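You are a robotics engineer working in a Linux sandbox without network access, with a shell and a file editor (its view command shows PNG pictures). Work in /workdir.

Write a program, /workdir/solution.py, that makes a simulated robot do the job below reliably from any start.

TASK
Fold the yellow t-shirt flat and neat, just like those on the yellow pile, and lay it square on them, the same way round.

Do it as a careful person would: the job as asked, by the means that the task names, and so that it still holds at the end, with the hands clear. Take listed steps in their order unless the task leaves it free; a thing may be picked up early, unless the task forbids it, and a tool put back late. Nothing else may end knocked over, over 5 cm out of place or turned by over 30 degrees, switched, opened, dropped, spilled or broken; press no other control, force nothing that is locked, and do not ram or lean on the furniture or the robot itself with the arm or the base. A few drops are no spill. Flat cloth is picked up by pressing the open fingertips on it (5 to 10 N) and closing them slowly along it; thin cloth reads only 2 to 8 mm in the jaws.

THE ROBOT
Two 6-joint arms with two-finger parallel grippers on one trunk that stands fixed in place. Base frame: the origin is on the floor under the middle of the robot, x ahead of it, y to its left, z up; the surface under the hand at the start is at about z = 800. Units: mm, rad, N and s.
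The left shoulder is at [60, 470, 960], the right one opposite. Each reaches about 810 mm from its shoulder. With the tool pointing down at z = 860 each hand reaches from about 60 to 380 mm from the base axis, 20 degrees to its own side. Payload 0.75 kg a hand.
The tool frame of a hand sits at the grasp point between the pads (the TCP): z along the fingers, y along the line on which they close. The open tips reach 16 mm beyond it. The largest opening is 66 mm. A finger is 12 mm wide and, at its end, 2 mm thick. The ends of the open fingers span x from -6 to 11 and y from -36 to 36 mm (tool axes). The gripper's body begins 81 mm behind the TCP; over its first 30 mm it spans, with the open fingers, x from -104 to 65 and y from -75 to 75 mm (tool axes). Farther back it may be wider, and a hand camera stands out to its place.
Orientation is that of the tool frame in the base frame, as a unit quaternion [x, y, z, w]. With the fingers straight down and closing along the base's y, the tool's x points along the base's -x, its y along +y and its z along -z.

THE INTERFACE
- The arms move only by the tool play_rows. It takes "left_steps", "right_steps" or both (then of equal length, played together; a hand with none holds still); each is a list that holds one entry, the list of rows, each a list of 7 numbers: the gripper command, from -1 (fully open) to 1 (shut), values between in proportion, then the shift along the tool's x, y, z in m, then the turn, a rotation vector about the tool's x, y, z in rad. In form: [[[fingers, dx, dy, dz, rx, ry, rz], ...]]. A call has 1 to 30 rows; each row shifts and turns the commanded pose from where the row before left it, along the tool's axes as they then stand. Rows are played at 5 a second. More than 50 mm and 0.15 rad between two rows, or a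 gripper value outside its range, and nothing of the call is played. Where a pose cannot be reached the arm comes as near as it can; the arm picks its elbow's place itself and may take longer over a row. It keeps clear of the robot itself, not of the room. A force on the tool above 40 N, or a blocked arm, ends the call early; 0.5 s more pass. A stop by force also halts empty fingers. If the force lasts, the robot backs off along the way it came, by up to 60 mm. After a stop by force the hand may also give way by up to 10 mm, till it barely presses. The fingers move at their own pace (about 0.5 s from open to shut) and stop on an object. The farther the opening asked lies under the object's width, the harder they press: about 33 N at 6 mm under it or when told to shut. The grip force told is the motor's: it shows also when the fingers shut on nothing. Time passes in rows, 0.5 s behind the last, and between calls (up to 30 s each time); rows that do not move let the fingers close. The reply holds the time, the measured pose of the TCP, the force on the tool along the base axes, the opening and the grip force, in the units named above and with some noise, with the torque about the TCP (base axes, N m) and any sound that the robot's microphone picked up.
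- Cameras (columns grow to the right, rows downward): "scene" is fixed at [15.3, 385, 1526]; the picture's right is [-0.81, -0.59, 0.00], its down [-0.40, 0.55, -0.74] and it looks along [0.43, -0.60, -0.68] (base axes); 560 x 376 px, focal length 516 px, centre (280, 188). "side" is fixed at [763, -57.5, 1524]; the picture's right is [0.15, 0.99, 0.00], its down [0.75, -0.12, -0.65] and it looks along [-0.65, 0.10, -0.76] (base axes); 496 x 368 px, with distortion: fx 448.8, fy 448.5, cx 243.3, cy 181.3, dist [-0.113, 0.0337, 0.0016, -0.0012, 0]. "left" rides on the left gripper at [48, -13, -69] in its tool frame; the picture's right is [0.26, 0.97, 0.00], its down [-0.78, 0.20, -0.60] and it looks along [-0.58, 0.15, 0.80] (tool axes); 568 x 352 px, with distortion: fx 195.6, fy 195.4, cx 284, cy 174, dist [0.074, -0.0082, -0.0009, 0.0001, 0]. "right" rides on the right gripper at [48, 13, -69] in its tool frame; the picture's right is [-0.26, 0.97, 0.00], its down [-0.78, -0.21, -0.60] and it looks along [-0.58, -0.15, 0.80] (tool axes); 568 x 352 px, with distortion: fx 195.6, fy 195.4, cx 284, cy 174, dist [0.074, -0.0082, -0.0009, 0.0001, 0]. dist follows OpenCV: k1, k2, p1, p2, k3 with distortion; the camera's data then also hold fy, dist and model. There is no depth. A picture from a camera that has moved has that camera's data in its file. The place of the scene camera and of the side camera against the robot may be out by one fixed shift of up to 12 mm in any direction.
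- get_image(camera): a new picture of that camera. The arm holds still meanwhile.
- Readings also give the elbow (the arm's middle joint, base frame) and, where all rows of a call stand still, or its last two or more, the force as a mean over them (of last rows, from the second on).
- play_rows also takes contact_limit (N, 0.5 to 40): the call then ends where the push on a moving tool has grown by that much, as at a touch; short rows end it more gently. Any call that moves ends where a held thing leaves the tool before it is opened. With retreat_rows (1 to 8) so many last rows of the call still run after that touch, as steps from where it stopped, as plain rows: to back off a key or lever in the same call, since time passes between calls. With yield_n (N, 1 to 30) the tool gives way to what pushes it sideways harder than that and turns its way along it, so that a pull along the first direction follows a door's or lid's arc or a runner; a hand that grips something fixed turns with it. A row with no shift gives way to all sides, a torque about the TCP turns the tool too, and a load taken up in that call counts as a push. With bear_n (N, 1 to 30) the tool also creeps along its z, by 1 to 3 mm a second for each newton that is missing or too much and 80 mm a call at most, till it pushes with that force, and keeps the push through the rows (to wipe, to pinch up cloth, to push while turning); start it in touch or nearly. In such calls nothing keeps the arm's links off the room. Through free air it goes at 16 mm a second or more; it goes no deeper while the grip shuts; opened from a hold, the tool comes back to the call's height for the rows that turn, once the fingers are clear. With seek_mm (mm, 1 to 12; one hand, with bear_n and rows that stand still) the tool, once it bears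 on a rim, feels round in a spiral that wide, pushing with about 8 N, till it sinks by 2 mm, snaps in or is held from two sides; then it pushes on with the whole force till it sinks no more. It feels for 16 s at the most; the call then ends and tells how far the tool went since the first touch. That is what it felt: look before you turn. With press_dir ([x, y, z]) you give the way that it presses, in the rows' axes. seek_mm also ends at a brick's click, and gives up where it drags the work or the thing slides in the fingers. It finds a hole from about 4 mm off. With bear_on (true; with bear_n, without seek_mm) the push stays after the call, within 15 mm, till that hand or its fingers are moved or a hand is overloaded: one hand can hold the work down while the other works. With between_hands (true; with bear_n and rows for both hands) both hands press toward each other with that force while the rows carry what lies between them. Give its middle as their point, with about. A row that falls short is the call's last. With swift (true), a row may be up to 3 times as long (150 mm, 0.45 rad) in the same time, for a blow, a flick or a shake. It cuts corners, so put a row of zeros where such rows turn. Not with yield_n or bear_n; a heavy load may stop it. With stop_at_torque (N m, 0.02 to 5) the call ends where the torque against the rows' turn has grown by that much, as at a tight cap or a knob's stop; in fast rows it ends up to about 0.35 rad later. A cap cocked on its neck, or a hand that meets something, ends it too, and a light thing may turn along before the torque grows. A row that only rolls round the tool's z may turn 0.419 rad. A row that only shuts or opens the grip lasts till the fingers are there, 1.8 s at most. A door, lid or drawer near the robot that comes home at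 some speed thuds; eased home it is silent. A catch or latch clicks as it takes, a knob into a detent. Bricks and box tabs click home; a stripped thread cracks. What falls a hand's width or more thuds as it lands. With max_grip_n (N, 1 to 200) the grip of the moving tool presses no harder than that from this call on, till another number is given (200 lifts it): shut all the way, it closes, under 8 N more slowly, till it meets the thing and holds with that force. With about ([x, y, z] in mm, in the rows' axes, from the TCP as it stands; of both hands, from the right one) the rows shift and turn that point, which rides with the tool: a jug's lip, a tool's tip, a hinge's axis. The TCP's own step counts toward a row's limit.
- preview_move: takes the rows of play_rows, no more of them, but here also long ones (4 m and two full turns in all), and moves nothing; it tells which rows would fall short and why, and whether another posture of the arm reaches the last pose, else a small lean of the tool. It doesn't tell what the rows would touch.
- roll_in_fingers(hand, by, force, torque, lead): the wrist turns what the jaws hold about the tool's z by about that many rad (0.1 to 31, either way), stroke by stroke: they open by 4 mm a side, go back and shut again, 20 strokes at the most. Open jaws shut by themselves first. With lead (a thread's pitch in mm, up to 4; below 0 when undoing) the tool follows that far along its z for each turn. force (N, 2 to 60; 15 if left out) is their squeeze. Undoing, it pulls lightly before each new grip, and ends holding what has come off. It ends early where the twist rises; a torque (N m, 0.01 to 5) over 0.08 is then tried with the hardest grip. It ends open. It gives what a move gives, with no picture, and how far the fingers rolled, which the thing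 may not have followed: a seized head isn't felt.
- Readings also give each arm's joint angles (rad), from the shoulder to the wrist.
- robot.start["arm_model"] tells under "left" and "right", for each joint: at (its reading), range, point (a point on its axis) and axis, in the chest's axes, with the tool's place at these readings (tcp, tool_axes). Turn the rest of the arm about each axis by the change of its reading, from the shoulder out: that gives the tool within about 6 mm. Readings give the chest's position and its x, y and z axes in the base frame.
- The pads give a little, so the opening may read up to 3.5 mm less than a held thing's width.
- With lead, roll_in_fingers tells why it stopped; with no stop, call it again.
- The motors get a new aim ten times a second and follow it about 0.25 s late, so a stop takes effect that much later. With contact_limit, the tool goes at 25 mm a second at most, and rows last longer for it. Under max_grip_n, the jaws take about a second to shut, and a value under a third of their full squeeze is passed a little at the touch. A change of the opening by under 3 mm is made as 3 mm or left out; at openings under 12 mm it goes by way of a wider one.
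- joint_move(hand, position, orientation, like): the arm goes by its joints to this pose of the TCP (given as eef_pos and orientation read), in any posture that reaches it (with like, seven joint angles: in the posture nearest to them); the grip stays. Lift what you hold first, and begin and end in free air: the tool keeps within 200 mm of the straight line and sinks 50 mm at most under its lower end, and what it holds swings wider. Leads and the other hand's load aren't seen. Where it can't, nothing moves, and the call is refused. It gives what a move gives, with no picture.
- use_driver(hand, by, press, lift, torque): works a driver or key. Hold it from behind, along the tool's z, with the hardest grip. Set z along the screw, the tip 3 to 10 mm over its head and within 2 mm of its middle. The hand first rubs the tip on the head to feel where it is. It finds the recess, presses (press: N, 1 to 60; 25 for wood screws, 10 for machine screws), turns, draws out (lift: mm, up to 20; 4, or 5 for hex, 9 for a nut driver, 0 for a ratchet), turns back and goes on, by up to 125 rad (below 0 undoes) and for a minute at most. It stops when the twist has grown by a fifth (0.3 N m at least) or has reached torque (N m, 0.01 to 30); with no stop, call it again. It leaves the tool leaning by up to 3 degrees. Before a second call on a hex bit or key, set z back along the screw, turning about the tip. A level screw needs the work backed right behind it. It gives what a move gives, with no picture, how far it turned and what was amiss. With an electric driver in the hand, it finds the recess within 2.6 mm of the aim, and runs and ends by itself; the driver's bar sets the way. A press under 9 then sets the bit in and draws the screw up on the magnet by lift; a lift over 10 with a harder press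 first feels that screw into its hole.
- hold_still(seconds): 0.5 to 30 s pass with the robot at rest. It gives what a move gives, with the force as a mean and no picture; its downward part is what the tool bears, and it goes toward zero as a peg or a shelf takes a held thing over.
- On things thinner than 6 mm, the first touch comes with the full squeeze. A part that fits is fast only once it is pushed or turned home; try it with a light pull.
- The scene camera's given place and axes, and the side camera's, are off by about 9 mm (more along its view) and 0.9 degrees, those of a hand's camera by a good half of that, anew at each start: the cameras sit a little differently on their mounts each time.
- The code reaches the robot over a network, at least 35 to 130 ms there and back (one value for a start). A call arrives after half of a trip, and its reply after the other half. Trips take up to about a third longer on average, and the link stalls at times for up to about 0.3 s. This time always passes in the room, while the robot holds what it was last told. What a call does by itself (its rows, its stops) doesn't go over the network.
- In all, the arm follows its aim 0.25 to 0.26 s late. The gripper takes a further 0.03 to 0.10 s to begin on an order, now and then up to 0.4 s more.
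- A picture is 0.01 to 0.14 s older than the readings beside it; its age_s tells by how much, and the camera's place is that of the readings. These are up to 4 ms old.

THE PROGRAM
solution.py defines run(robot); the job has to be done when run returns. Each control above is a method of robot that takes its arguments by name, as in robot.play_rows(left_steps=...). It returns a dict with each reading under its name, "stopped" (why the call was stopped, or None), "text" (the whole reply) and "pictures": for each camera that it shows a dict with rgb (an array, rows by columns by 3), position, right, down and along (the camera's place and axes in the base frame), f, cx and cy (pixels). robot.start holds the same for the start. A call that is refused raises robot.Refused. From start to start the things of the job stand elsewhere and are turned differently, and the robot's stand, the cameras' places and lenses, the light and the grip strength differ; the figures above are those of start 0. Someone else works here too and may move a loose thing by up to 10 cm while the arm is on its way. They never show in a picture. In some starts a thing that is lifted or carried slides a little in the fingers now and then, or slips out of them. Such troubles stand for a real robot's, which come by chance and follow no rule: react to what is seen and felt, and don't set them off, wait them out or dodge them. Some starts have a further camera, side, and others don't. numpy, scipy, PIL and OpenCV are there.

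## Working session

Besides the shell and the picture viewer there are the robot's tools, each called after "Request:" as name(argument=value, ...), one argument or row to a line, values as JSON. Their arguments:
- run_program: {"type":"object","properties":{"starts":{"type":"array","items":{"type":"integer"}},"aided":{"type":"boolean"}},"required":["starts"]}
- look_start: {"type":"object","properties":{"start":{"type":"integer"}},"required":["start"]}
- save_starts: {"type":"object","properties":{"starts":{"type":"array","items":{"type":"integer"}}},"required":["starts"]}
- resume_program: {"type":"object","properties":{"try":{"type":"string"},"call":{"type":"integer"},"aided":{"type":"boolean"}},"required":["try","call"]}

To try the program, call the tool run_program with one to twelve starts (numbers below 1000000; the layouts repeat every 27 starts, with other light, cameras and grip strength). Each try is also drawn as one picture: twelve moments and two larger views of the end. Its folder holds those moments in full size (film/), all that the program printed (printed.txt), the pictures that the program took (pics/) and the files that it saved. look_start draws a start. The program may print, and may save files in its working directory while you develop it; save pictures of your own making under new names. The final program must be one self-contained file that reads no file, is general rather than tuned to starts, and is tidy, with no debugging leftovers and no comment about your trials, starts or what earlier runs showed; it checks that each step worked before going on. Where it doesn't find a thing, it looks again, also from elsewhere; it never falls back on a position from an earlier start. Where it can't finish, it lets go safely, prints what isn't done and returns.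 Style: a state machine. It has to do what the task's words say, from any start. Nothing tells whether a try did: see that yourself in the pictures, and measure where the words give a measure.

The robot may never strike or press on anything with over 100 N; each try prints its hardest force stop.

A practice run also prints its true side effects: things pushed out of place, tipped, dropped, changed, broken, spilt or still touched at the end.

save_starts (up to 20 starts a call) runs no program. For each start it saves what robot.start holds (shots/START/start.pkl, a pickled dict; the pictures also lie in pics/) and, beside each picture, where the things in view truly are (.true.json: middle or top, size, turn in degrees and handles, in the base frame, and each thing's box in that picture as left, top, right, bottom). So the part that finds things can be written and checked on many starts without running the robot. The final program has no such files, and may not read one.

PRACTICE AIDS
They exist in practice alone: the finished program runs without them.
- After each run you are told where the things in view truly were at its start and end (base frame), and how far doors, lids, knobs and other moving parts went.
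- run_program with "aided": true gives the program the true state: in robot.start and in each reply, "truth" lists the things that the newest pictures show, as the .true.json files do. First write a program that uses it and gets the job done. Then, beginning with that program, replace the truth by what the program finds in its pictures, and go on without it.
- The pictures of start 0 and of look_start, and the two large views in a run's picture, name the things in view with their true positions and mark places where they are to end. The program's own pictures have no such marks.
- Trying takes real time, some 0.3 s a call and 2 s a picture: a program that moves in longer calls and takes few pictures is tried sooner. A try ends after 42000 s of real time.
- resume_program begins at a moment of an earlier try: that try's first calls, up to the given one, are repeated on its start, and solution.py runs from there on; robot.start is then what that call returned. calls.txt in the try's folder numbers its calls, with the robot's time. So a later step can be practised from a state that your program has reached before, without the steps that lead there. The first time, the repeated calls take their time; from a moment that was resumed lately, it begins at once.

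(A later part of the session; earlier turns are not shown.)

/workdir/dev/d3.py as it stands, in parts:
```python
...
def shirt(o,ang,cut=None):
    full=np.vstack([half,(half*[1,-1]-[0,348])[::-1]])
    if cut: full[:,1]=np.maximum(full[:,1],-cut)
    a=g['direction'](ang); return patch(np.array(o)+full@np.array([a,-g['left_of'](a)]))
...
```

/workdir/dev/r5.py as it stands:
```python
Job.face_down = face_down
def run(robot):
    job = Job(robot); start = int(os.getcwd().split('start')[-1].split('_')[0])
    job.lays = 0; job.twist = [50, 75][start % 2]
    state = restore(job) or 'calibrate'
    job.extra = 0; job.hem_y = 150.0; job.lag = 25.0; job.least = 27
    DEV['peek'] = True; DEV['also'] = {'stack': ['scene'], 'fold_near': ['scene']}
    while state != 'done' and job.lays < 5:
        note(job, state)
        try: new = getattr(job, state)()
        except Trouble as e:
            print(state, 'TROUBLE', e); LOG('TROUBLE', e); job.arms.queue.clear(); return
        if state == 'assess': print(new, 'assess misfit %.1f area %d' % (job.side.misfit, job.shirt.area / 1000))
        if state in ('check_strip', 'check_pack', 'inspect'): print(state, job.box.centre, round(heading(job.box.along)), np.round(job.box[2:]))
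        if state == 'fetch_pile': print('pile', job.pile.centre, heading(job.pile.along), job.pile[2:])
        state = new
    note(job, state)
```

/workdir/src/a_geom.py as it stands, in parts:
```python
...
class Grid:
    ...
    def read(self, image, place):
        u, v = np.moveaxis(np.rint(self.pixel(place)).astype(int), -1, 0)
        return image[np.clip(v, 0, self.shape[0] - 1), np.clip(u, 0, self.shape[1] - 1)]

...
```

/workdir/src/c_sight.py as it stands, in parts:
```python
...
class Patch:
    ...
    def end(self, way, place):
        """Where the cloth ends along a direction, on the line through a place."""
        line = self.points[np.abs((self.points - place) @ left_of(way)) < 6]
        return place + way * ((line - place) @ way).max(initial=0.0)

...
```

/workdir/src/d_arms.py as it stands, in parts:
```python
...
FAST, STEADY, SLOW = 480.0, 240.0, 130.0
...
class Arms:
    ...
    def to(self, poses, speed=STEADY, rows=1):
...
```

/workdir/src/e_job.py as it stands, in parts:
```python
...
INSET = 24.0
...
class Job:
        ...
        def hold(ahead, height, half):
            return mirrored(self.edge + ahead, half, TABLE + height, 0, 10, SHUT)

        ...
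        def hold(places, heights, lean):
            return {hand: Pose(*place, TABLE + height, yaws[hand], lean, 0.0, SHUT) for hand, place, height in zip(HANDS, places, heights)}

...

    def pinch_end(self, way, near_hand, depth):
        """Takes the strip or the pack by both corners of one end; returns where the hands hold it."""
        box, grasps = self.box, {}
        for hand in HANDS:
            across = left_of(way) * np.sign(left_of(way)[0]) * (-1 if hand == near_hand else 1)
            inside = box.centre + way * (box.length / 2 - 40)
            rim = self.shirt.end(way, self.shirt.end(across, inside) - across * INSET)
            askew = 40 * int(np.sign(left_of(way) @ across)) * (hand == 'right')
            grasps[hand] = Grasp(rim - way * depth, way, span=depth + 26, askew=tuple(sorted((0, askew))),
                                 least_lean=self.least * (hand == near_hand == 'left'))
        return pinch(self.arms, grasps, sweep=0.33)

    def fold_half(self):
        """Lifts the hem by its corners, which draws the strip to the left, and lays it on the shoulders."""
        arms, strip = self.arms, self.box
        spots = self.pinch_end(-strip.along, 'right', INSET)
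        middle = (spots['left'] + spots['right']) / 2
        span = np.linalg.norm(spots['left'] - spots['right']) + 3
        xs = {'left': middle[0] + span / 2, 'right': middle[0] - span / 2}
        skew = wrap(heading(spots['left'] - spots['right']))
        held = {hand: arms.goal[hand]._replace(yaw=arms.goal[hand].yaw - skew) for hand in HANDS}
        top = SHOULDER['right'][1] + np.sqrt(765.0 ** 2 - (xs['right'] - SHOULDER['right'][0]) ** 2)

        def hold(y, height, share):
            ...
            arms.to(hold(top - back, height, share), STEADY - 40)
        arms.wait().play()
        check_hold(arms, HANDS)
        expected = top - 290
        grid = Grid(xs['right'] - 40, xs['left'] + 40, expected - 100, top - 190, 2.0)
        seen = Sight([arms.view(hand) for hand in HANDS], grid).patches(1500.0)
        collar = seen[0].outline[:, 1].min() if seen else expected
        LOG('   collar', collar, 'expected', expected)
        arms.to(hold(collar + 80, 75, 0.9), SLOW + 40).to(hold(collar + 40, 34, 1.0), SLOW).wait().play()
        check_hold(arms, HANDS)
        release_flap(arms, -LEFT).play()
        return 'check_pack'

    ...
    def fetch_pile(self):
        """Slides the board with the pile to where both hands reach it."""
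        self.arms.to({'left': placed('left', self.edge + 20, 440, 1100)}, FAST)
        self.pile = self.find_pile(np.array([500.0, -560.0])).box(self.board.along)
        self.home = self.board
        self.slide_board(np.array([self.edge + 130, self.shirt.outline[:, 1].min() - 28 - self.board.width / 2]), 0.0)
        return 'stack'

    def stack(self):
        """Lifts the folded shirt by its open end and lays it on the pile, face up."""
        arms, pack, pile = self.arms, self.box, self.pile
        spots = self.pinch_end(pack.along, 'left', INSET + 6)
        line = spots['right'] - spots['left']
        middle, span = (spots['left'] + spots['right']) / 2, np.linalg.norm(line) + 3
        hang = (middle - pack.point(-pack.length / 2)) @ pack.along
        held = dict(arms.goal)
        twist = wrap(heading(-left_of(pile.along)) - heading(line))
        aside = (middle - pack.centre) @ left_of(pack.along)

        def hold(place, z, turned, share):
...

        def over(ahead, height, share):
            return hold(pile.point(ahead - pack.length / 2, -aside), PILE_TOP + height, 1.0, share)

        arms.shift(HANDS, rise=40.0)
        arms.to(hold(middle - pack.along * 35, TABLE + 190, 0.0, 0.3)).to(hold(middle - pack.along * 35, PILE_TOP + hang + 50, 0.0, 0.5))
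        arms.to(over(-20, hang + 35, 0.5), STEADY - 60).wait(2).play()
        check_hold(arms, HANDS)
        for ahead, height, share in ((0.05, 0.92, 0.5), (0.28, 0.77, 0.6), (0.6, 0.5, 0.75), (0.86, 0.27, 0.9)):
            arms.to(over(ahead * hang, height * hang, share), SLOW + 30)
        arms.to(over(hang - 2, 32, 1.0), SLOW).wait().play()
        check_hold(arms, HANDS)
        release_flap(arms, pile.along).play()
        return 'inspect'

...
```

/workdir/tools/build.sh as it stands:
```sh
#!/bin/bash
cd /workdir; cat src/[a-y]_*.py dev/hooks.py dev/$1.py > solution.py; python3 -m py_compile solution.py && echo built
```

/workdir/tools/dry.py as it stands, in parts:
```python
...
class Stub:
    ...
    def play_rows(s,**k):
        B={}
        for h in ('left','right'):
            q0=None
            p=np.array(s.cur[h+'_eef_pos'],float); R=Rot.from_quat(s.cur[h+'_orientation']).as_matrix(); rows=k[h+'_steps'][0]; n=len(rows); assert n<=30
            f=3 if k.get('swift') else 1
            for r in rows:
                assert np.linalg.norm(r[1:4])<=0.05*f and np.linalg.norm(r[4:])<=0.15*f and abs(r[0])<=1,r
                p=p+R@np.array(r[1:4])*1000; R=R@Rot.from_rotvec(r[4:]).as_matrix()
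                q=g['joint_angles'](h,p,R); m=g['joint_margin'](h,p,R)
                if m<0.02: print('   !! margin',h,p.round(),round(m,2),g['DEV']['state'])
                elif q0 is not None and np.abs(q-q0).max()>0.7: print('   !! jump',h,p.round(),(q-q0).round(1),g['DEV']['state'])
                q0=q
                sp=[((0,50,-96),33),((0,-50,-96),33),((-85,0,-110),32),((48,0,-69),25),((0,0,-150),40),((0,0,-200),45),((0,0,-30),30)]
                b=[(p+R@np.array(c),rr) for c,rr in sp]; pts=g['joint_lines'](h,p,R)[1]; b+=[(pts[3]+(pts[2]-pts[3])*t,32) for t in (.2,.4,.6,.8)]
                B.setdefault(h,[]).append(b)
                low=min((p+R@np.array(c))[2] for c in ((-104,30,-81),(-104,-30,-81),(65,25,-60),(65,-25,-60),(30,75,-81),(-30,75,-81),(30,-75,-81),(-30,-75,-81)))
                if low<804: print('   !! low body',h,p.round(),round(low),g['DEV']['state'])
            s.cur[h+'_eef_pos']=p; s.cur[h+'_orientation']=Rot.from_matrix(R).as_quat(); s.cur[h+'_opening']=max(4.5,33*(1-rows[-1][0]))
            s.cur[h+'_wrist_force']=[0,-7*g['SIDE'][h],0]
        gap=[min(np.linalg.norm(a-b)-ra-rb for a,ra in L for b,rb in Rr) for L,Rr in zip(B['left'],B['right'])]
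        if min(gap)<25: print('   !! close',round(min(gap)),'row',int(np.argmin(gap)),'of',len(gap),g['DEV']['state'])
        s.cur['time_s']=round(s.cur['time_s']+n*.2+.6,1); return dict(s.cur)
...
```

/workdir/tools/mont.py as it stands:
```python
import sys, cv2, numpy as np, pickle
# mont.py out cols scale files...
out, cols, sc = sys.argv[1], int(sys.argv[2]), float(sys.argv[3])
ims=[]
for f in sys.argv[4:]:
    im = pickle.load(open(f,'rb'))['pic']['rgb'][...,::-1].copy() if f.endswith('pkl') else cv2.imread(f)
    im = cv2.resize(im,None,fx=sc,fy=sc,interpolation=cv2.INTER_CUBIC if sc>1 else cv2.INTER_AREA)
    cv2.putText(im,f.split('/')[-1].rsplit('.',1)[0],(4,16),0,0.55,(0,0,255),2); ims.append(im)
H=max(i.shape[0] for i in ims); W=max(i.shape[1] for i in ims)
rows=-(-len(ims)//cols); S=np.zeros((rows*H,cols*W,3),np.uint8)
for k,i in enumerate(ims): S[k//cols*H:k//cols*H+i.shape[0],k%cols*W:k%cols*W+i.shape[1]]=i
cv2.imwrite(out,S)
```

```bash
cd /workdir && export OMP_NUM_THREADS=1 && cut -c1-130 runs/014_start9/log.txt && python3 tools/seq.py 014 all check_pack,fold_half 1.2 "(260,600,-150,280)"; cp view/a.png view/b.png; ls runs/014_start9/*.png
```

```text
restored /workdir/runs/013_start9/s091_fold_half.pk 0.860000000000069
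== fold_half call 91 t 117.4
   truth [[390, 156, 817], [490, 162, 815], [410, -203, 809], [487, -207, 815]] neck [420.0, -302.0, 802.0] open 0.56
  #92 rows=7 t=120.0 dt=2.6 wall=543
      l [507, 171, 845, 1, 0, 0] err=[-1.  -4.4  2.3] F=[ 0.6 -1.7  0.9] open=49.9
      r [332, 159, 849, 31, 31, 19] err=[-0.1  3.3  3.3] F=[-0.4 -2.6  1.1] open=49.4  
  #93 rows=10 t=122.7 dt=2.7 wall=591
      l [505, 156, 792, 1, 0, 0] err=[ 3.7 -1.1 13. ] F=[-6.6  6.5 12.7] open=3.6
      r [340, 142, 796, 31, 31, 19] err=[ 1.3 10.4 13.5] F=[ 0.7  7.8 11. ] open=3.9  
  #94 rows=9 t=125.1 dt=2.4 wall=652
      l [509, 240, 1085, 0, 4, -2] err=[-1.9 -0.6 -2. ] F=[-6.9  2.7 -4.6] open=3.4
      r [344, 240, 1085, 0, 46, 58] err=[ 3.1 -0.1  1. ] F=[-0.8 -5.2 -0.2] open=3.4  
  #96 rows=10 t=127.8 dt=2.7 wall=717
      l [509, 80, 925, 1, 5, -4] err=[-0.4 -3.1  3.2] F=[-6.  5. -2.] open=3.4
      r [344, 80, 925, -17, 31, 19] err=[1.8 2.  1.7] F=[1.8 4.5 0.2] open=3.1  
   collar -41.645141759743865 expected -49.645141759743865
  #100 rows=6 t=130.1 dt=2.3 wall=771
      l [509, -2, 834, 1, 11, -12] err=[ 0.4 -0.5 -7.7] F=[ 3.1 -2.2  0.1] open=3.4
      r [344, -2, 834, -29, 31, 19] err=[0.3 2.5 1.5] F=[ 1.   4.  -1.6] open=3.1  
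  #102 rows=5 t=132.0 dt=1.9 wall=809
      l [509, -32, 922, 1, 18, -19] err=[ 2. -3.  1.] F=[ 4.4 -5.6 -0.1] open=30.4
      r [344, -32, 922, -29, 31, 19] err=[1.2 2.1 2.6] F=[ 0.   1.3 -1.5] open=29.9  
== check_pack call 102 t 132.0
   truth [[364, 0, 811], [502, -27, 813], [400, 68, 808], [479, 63, 812]] neck [406.0, -32.0, 802.0] open 0.29
  #103 rows=6 t=134.0 dt=2.0 wall=813
      l [258, 135, 1165, 0, 2, -3] err=[-1.9  0.3  1.8] F=[-0.1  0.5 -2.6] open=66.0
      r [258, -135, 1165, 0, 2, 3] err=[-1.1  0.9  1.4] F=[-1.8 -4.  -2.3] open=66.0  
  #106 rows=7 t=136.3 dt=2.3 wall=820
      l [378, 200, 1115, -90, 4, -3] err=[-2.  -1.1  1.4] F=[ 0.4 -0.7  1.8] open=66.0
      r [378, -200, 1115, 90, 4, 3] err=[0.5 0.1 0.2] F=[-1.   1.2  1.9] open=66.0  
== fetch_pile call 108 t 136.3
   truth [[364, 0, 811], [502, -27, 813], [400, 68, 808], [479, 63, 812]] neck [406.0, -32.0, 802.0] open 0.29
  #109 rows=13 t=140.1 dt=3.8 wall=829
      l [288, 440, 1100, 0, 0, 0] err=[-0.1 -1.  -1.2] F=[ 2.6 -0.1  0.2] open=66.0
      r [390, -560, 1150, 0, 0, 0] err=[ 4.9 -0.8 -0.8] F=[-3.1  0.9 -2.6] open=66.0  
  #111 rows=7 t=142.2 dt=2.1 wall=835
      r [510, -635, 1150, 90, 9, -3] err=[ 3.1 -1.7 -3.7] F=[-3.   1.2 -2.4] open=66.0  
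  #113 rows=12 t=145.4 dt=3.2 wall=843
      r [510, -525, 1150, -80, 4, 0] err=[ 4.6 -2.8 -2.3] F=[ 2.1 -0.3  2.5] open=66.0  
   board [ 480. -588.] 10.5 0.8317916989326477 [481.0, -589.0, 804.0] -80.0
  #115 rows=28 t=152.7 dt=7.3 wall=870
      r [409, -357, 806, -90, 0, 0] err=[2.8 4.7 1. ] F=[ 2.5  0.5 -1.2] open=66.0  
  #116 rows=3 t=153.8 dt=1.1 wall=873
      r [409, -370, 930, -90, 0, 0] err=[ 3.8  1.  -4.3] F=[-0.3  0.4 -0.8] open=66.0  
  #117 rows=7 t=155.9 dt=2.1 wall=877
      r [288, -207, 1150, 0, 0, 0] err=[ 5.  -0.2  4.1] F=[-2.  -3.8 -3. ] open=66.0  
  #119 rows=7 t=158.0 dt=2.1 wall=883
      r [408, -282, 1150, 90, 0, 0] err=[3.3 1.3 2.9] F=[-2.9 -1.7 -2.8] open=66.0  
  #121 rows=12 t=161.1 dt=3.1 wall=890
      r [408, -172, 1150, -80, 5, 4] err=[1.1 0.4 1.3] F=[-3.5 -3.9 -3.6] open=66.0  
   board [ 402. -203.] 0.0 0.8045862317085266 [405.0, -204.0, 804.0] -91.0
== stack call 122 t 161.1
   truth [[364, 0, 811], [502, -27, 813], [400, 68, 808], [479, 63, 812]] neck [406.0, -32.0, 802.0] open 0.29
  #123 rows=7 t=164.5 dt=3.4 wall=900
      l [338, -42, 848, 0, 27, 0] err=[-3.8 42.1 56.5] F=[-1.4  5.1  0.4] open=54.9
      r [506, -22, 847, 0, 18, 0] err=[-7.1 -6.5 57.3] F=[-4.6 -5.2 -0.4] open=55.9  a move fell short
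TROUBLE a move fell short
runs/014_start9/film.png
runs/014_start9/k095_fold_half_side.png
runs/014_start9/k097_fold_half_side.png
runs/014_start9/k101_fold_half_side.png
```

View /workdir/view/b.png

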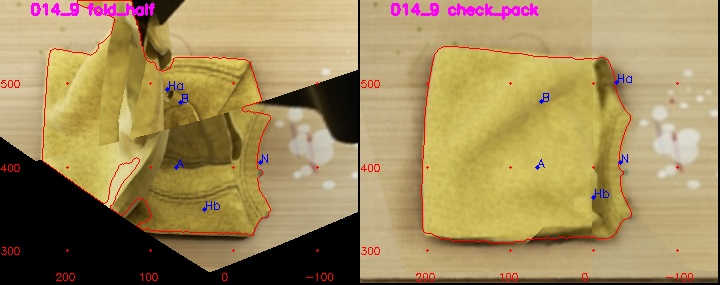

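```bash
cd /workdir && export OMP_NUM_THREADS=1 && python3 - <<'E'
import cv2,glob,numpy as np
d='runs/014_start9/'
f=cv2.imread(d+'film.png'); print(f.shape)
a=f[600:]; k=[cv2.imread(d+n) for n in ('k097_fold_half_side.png','k101_fold_half_side.png')]
k=[cv2.resize(x[170:350,230:470],None,fx=2.65,fy=2.65,interpolation=cv2.INTER_CUBIC) for x in k]
b=np.hstack(k); W=max(a.shape[1],b.shape[1]); out=np.zeros((a.shape[0]+b.shape[0],W,3),np.uint8); out[:a.shape[0],:a.shape[1]]=a; out[a.shape[0]:,:b.shape[1]]=b
cv2.imwrite('view/a.png',out)
E
tail -3 runs/014_start9/calls.txt
```

```text
(1000, 1280, 3)
121 161.1 s play_rows
122 161.2 s get_image
123 164.5 s play_rows
```

View /workdir/view/a.png

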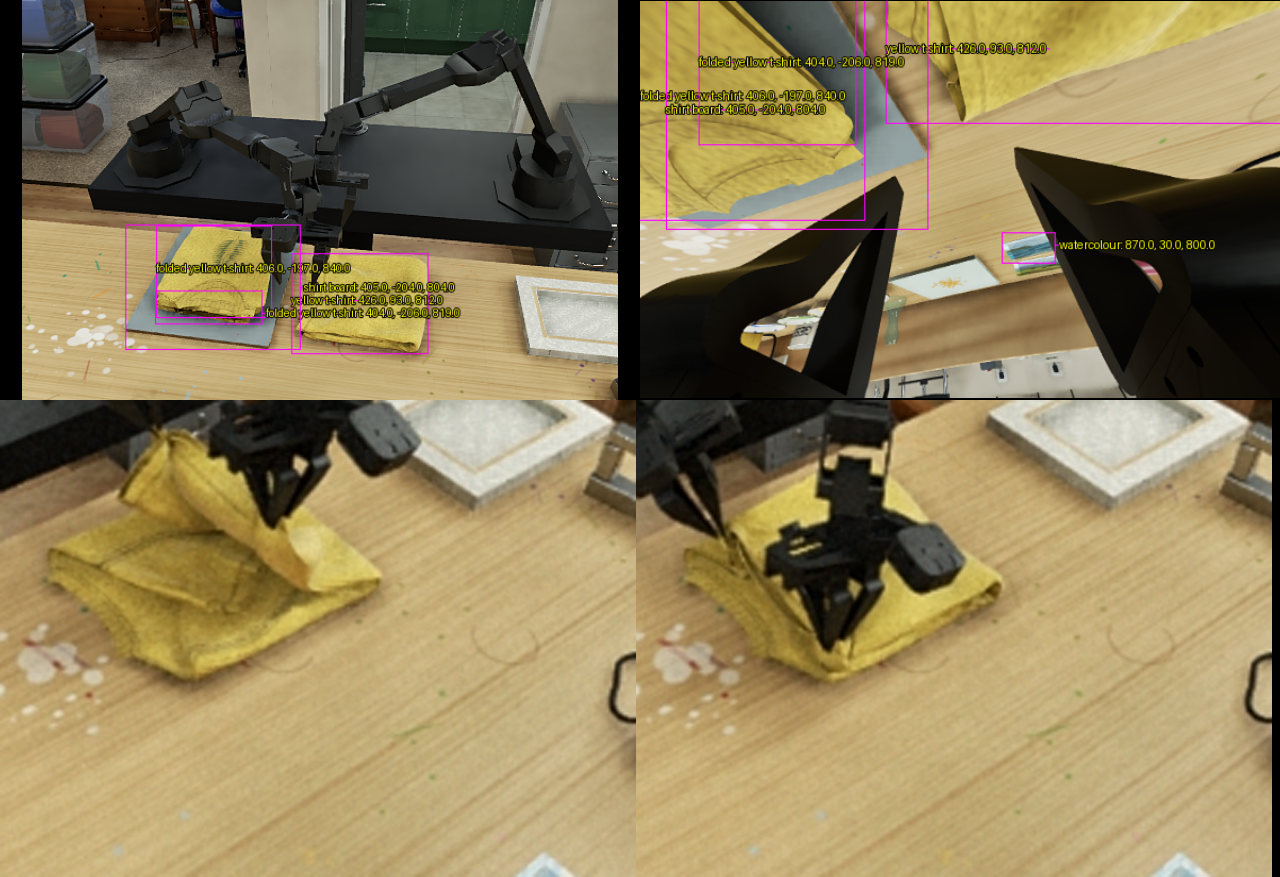

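```bash
cd /workdir && export OMP_NUM_THREADS=1 && python3 tools/mont.py view/a.png 2 1.4 runs/014_start9/v034* runs/014_start9/v035* runs/013_start9/k097_fold_half_left.png runs/013_start9/k101_fold_half_left.png
```

```text
(no output)
```

View /workdir/view/a.png

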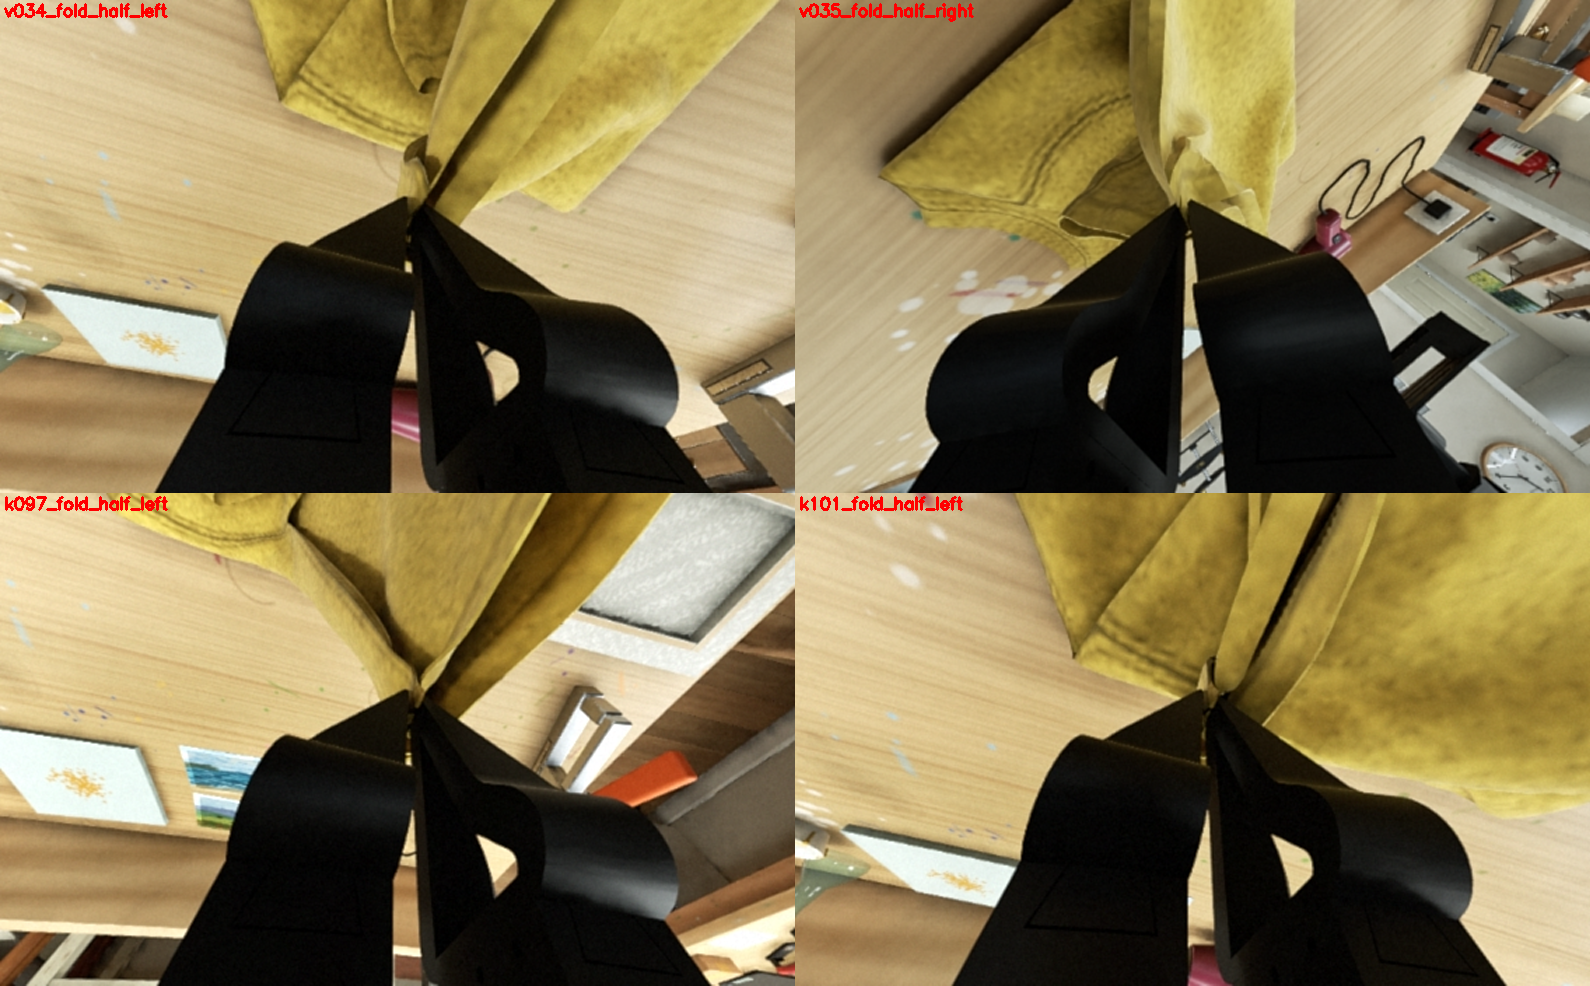

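```bash
cd /workdir && export OMP_NUM_THREADS=1 && python3 - <<'E'
s=open('src/e_job.py').read()
s=s.replace("askew=tuple(sorted((0, askew)))","askew=tuple(sorted((askew * 3 // 4, askew)))")
s=s.replace("least_lean=self.least * (hand == near_hand == 'left')","least_lean=36 * (hand == near_hand == 'left')")
s=s.replace("self.pinch_end(-strip.along, 'right', INSET)","self.pinch_end(-strip.along, 'right', 19.0)").replace("'left', INSET + 6)","'left', 24.0)")
s=s.replace("arms.to(hold(collar + 80, 75, 0.9), SLOW + 40).to(hold(collar + 40, 34, 1.0), SLOW)","arms.to(hold(collar + 70, 85, 0.9), SLOW + 40).to(hold(collar + 31, 54, 1.0), SLOW)")
s=s.replace("np.array([self.edge + 130, self.shirt.outline[:, 1].min() - 28 -","np.array([max(self.edge + 110, 400.0), self.shirt.outline[:, 1].min() - 22 -")
s=s.replace("arms.to(over(hang - 2, 32, 1.0), SLOW)","arms.to(over(hang - 5, 46, 1.0), SLOW)").replace("(0.86, 0.27, 0.9)","(0.84, 0.32, 0.9)")
open('src/e_job.py','w').write(s)
s=open('tools/dry.py').read()
s=s.replace("if min(gap)<25","if min(gap)<32")
open('tools/dry.py','w').write(s)
E
tools/build.sh r5 && python3 tools/dry.py dev/d3.py && sed -n '/== stack/,/== inspect/p' /tmp/dry/log.txt | head -34 | grep -v '#' | cut -c1-46
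```

```text
built
270
   board [ 500. -560.]
   board [ 400. -209.]
   !! close 31 row 13 of 28 stack
   board [ 400. -209.]
   board [ 500. -560.]
['assess 1', 'lay_flat 15', 'assess 2', 'fold_near 11', 'check_strip 4', 'fold_half 13', 'check_pack 4', 'fetch_pile 22', 'stack 16', 'inspect 9', 'put_back 14'] 111.0
320
   board [ 500. -560.]
   board [ 430. -215.]
   !! close 28 row 12 of 28 stack
   board [ 430. -215.]
   board [ 500. -560.]
['assess 1', 'lay_flat 15', 'assess 2', 'fold_near 11', 'check_strip 4', 'fold_half 13', 'check_pack 4', 'fetch_pile 23', 'stack 16', 'inspect 9', 'put_back 13'] 111.8
370
   TROUBLE lay_flat the right hand cannot reach [ 818. -148.  945.]
   !! margin right [ 585. -198. 1204.] -1.0 assess
   board [ 500. -560.]
   board [ 480. -237.]
   TROUBLE stack the left hand cannot reach [ 536. -152.  917.]
   board [ 480. -237.]
   board [ 500. -560.]
['assess 1', 'lay_flat 8', 'assess 2', 'fold_near 11', 'check_strip 4', 'fold_half 13', 'check_pack 4', 'fetch_pile 21', 'stack 11', 'inspect 9', 'put_back 13'] 97.0
== stack
      l [348, -47, 849, 0, 36, 0] err=[-1.4 -0
      r [528, -42, 846, 30, 10, 6] err=[ 0.4  
      l [346, -28, 796, 0, 36, 0] err=[-1.7 -0
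      r [518, -30, 793, 30, 10, 6] err=[-0.7  
      l [260, -123, 1094, -91, 0, -40] err=[ 1
      r [260, -295, 1094, -91, 0, 0] err=[-1.6
      l [484, -123, 896, -91, 5, -48] err=[ 3.
      r [484, -295, 896, -121, 0, 0] err=[3.6 
      l [514, -123, 984, -91, 13, -58] err=[ 0
      r [514, -295, 984, -121, 0, 0] err=[ 0.8
== inspect
== stack
      l [364, -53, 849, 0, 36, 0] err=[-1.4 -0
      r [542, -50, 847, 30, 13, 8] err=[ 2.4  
      l [362, -34, 796, 0, 36, 0] err=[-1.7 -0
      r [532, -37, 794, 30, 13, 8] err=[-0.8  
      l [290, -130, 1095, -90, 0, -40] err=[ 1
      r [290, -300, 1095, -90, 0, 0] err=[-1.9
      l [515, -130, 896, -90, 12, -56] err=[ 2
      r [515, -300, 896, -120, 0, 0] err=[3.6 
      l [545, -130, 984, -90, 20, -65] err=[ 0
      r [545, -300, 984, -120, 0, 0] err=[ 1.1
== inspect
```

Request:
resume_program(
  try="runs/013_start9",
  call=91,
  aided=true,
)

```text
start 9: the program ran to its end; ended at 175 s after 37 calls; force stops 0; side effects: shirt board was pushed out of place; fern tee is still touched; picture: runs/015_start9/film.png
truly, at the start (base frame, mm): yellow t-shirt middle [521.0, -68.0, 832.0], its own corners (two of the hem, then the upper outer ends) [[493.0, -14.0, 801.0], [546.0, -58.0, 801.0], [525.0, -174.0, 804.0], [489.0, -100.0, 801.0]], the middle of its top edge [490.0, -87.0, 859.0], 18% lying open
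truly, at the end (base frame, mm): yellow t-shirt middle [431.0, 72.0, 811.0], its own corners (two of the hem, then the upper outer ends) [[400.0, -36.0, 805.0], [498.0, -50.0, 808.0], [402.0, 51.0, 807.0], [481.0, 44.0, 812.0]], the middle of its top edge [408.0, -44.0, 803.0], 27% lying open; shirt board middle [390.0, -181.0, 804.0], turned -97.0 degrees; folded yellow t-shirt middle [393.0, -180.0, 840.0], turned -94.0 degrees; folded yellow t-shirt middle [390.0, -191.0, 819.0], turned -97.0 degrees; watercolour middle [870.0, 30.0, 800.0], turned 92.0 degrees
truly, parts that move: hair dryer switch turns from -12 (shut) to 12 (open) degrees: -12 at the start, -12 to -12 on the way, -12 at the end; staple gun lever turns from 0 (shut) to 22 (open) degrees: -0 at the start, -0 to -0 on the way, -0 at the end
restored /workdir/runs/014_start9/s091_fold_half.pk 0.5
check_pack [419.8  70.9] -91 [245. 220.]
pile [ 399. -202.] -2.220446049250313e-16 (np.float64(230.0), np.float64(210.0))
stack TROUBLE the fingers catch no cloth
```

```bash
cd /workdir && export OMP_NUM_THREADS=1 && sed -n '/== stack/,$p' runs/015_start9/log.txt | cut -c1-130 && python3 tools/seq.py 015 all check_pack 0.8 "(260,600,-150,280)"; python3 - <<'E'
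import cv2,numpy as np
f=cv2.imread('/workdir/runs/015_start9/film.png')[600:]; a=cv2.imread('/workdir/view/a.png')
out=np.zeros((400+a.shape[0],1280,3),np.uint8); out[:400]=f; out[400:,:a.shape[1]]=a; cv2.imwrite('/workdir/view/b.png',out)
E
```

```text
== stack call 122 t 160.9
   truth [[392, -28, 804], [488, -45, 807], [396, 59, 807], [475, 53, 813]] neck [399.0, -40.0, 802.0] open 0.28
  #123 rows=8 t=164.8 dt=3.9 wall=373
      l [331, -49, 849, -1, 36, -1] err=[-1.6  1.5 -4.1] F=[-2.2  5.7  0.3] open=49.7
      r [516, -40, 846, 29, 9, 6] err=[ 1.6  4.7 -0.4] F=[-5.2 -5.1  0.4] open=48.9  
  #124 rows=10 t=167.4 dt=2.6 wall=444
      l [330, -30, 796, -1, 36, -1] err=[ -1.8 -13.2  13.6] F=[ 2.  -7.7 13.4] open=0.0
      r [506, -28, 793, 29, 9, 6] err=[ 8.7  2.5 15. ] F=[-0.6 -3.2 13.3] open=4.4  
  #125 rows=2 t=168.5 dt=1.1 wall=482
      l [331, -47, 849, -1, 36, -1] err=[-2.2 -3.5  1.9] F=[-0.2  5.6 -0.7] open=59.8
      r [506, -28, 793, 29, 9, 6] err=[ 8.8  2.6 15.2] F=[-1.1 -4.7 13.8] open=4.4  
  #126 rows=10 t=171.2 dt=2.7 wall=571
      l [330, -24, 796, -1, 36, -1] err=[ -4.2 -12.4  12.5] F=[  0.6 -10.4  12.1] open=0.0
      r [506, -28, 793, 29, 9, 6] err=[ 8.6  2.8 15.2] F=[ 0.6 -3.  12.4] open=4.4  
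  #127 rows=2 t=172.2 dt=1.0 wall=607
      l [331, -43, 849, -1, 36, -1] err=[-2.2 -0.   1.8] F=[ 0.1  5.1 -0.4] open=66.0
      r [506, -28, 793, 29, 9, 6] err=[ 8.6  2.9 15.2] F=[ 0.3 -3.1 12.8] open=4.4  
  #128 rows=10 t=174.8 dt=2.6 wall=692
      l [330, -18, 796, -1, 36, -1] err=[ -4.  -12.4  12.5] F=[-1.7 -7.9 13.4] open=0.0
      r [506, -28, 793, 29, 9, 6] err=[ 8.6  3.  15.2] F=[ 0.3 -2.4 10.9] open=4.4  
TROUBLE the fingers catch no cloth
```

View /workdir/view/b.png

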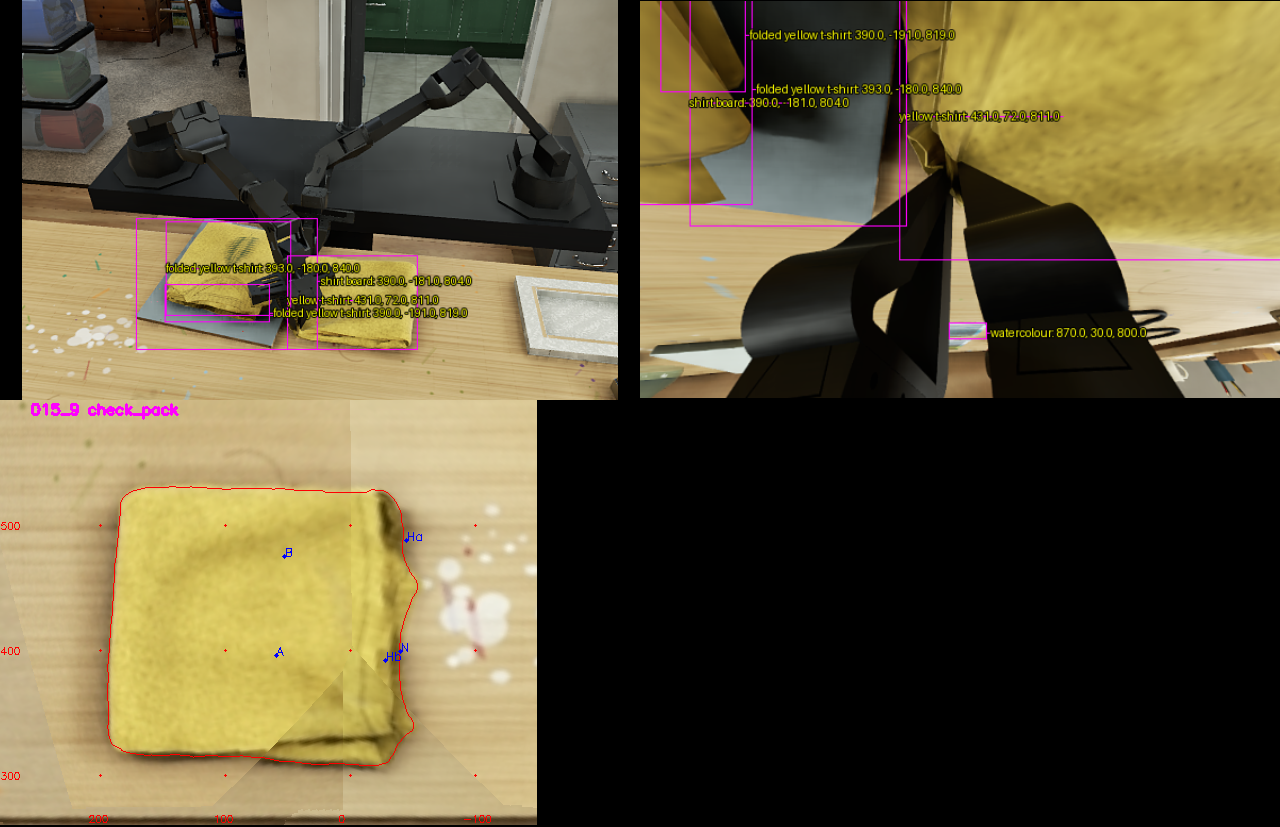

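```bash
cd /workdir && export OMP_NUM_THREADS=1 && python3 - <<'E'
s=open('src/e_job.py').read()
s=s.replace('''            rim = self.shirt.end(way, self.shirt.end(across, inside) - across * INSET)
''','''            line = self.shirt.end(across, inside) - across * INSET
            rim = line + way * 40 if near_hand == 'left' else self.shirt.end(way, line)
''').replace("span=depth + 26","span=depth + beyond").replace("def pinch_end(self, way, near_hand, depth)","def pinch_end(self, way, near_hand, depth, beyond)")
s=s.replace("'right', 19.0)","'right', 19.0, 26.0)").replace("'left', 24.0)","'left', 38.0, 8.0)").replace(".min() - 22 - self.board",".min() - 30 - self.board")
open('src/e_job.py','w').write(s)
s=open('dev/r5.py').read()
s=s.replace("'stack': ['scene']","'stack': ['scene', 'left', 'right']")
open('dev/r5.py','w').write(s)
E
tools/build.sh r5 && python3 tools/dry.py dev/d3.py | head -12
```

```text
built
270
   board [ 500. -560.]
   board [ 400. -217.]
   !! close 31 row 13 of 28 stack
   board [ 400. -217.]
   board [ 500. -560.]
['assess 1', 'lay_flat 15', 'assess 2', 'fold_near 11', 'check_strip 4', 'fold_half 13', 'check_pack 4', 'fetch_pile 22', 'stack 16', 'inspect 9', 'put_back 13'] 110.0
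320
   board [ 500. -560.]
   board [ 430. -223.]
   !! close 28 row 12 of 28 stack
   board [ 430. -223.]
```

Request:
resume_program(
  try="runs/013_start9",
  call=91,
  aided=true,
)

```text
start 9: the program ran to its end; ended at 184 s after 46 calls; force stops 0; side effects: shirt board was pushed out of place; picture: runs/016_start9/film.png
truly, at the start (base frame, mm): yellow t-shirt middle [521.0, -68.0, 832.0], its own corners (two of the hem, then the upper outer ends) [[493.0, -14.0, 801.0], [546.0, -58.0, 801.0], [525.0, -174.0, 804.0], [489.0, -100.0, 801.0]], the middle of its top edge [490.0, -87.0, 859.0], 18% lying open
truly, at the end (base frame, mm): yellow t-shirt middle [364.0, -184.0, 855.0], its own corners (two of the hem, then the upper outer ends) [[444.0, -161.0, 887.0], [479.0, -363.0, 812.0], [237.0, -170.0, 711.0], [336.0, -130.0, 899.0]], the middle of its top edge [406.0, -100.0, 841.0], 35% lying open; folded yellow t-shirt middle [404.0, -211.0, 840.0], turned -90.0 degrees; folded yellow t-shirt middle [402.0, -220.0, 819.0], turned -92.0 degrees; shirt board middle [403.0, -218.0, 804.0], turned -91.0 degrees; watercolour middle [870.0, 30.0, 800.0], turned 92.0 degrees; dish of linseed oil middle [890.0, -380.0, 811.0], turned 90.0 degrees
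truly, parts that move: hair dryer switch turns from -12 (shut) to 12 (open) degrees: -12 at the start, -12 to -12 on the way, -12 at the end; staple gun lever turns from 0 (shut) to 22 (open) degrees: -0 at the start, -0 to -0 on the way, -0 at the end
restored /workdir/runs/015_start9/s091_fold_half.pk 0.0
check_pack [421.4  70. ] -92 [246. 222.]
pile [ 399. -212.] -2.220446049250313e-16 (np.float64(230.0), np.float64(210.0))
stack TROUBLE stopped in row 5 (left hand): the arm was blocked; the commanded pose is now the measured one
```

```bash
cd /workdir && export OMP_NUM_THREADS=1 && sed -n '/== stack/,$p' runs/016_start9/log.txt | cut -c1-170; ls runs/016_start9/k*stack* ; python3 tools/mont.py view/a.png 3 1.05 runs/016_start9/k*stack*.png runs/016_start9/film/11*
```

```text
== stack call 122 t 161.1
   truth [[378, -21, 804], [492, -44, 809], [396, 58, 807], [475, 52, 814]] neck [400.0, -41.0, 802.0] open 0.28
  #123 rows=8 t=164.9 dt=3.8 wall=280
      l [331, -36, 849, -2, 36, -1] err=[-1.4  1.8 -3.1] F=[-2.1  5.1  0.3] open=45.8
      r [517, -38, 846, 28, 11, 6] err=[ 3.5  5.9 18.8] F=[2.3 2.1 1.2] open=46.0  
  #124 rows=10 t=168.0 dt=3.1 wall=337
      l [330, -18, 796, -2, 36, -1] err=[  2.3 -12.9  16.5] F=[ 2.8 -5.2 14.2] open=0.0
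      r [507, -27, 793, 28, 11, 6] err=[ 8.   2.3 15.1] F=[ 2.9  0.1 14.3] open=3.6  
  #125 rows=2 t=169.0 dt=1.0 wall=358
      l [331, -34, 849, -2, 36, -1] err=[-2.2 -3.2  0.6] F=[ 0.   4.7 -0.6] open=55.6
      r [507, -27, 793, 28, 11, 6] err=[ 8.   2.4 15.1] F=[ 2.1  0.1 14.8] open=3.6  
  #126 rows=10 t=171.7 dt=2.7 wall=413
      l [330, -12, 796, -2, 36, -1] err=[ -0.8 -11.1  15.5] F=[ 1.6 -7.  13.4] open=6.2
      r [507, -27, 793, 28, 11, 6] err=[ 8.1  2.4 15.1] F=[ 2.1  0.1 14.9] open=3.6  
  #127 rows=27 t=177.7 dt=6.0 wall=534
      l [256, -123, 1090, -88, 2, -40] err=[-2.9 -2.3  0.3] F=[-2.3  5.9 -2.8] open=2.6
      r [256, -301, 1090, -88, 0, 0] err=[-0.5  1.4  0.5] F=[2.7 1.9 0.3] open=3.4  
  #132 rows=12 t=181.2 dt=3.5 wall=621
      l [476, -123, 896, -88, 5, -45] err=[-2.  -3.9 -0.2] F=[-3.2  3.2  1.4] open=2.6
      r [476, -301, 896, -118, 0, 0] err=[-0.6  1.   0.2] F=[-3.3 -0.7  0.8] open=3.4  
  #137 rows=5 t=183.9 dt=2.7 wall=673
      l [506, -123, 984, -88, 12, -55] err=[ -4.2  -0.3 -68.7] F=[ 1.6 -1.8 -0.1] open=29.6
      r [506, -301, 984, -118, 0, 0] err=[1.1 4.1 1. ] F=[1.8 1.1 1.2] open=30.4 ['stopped in row 5 (left hand): the arm was blocked; the commanded pose is now the measur
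TROUBLE stopped in row 5 (left hand): the arm was blocked; the commanded pose is now the measured one
runs/016_start9/k128_stack_side.png
runs/016_start9/k129_stack_scene.png
runs/016_start9/k130_stack_left.png
runs/016_start9/k131_stack_right.png
runs/016_start9/k133_stack_side.png
runs/016_start9/k134_stack_scene.png
runs/016_start9/k135_stack_left.png
runs/016_start9/k136_stack_right.png
```

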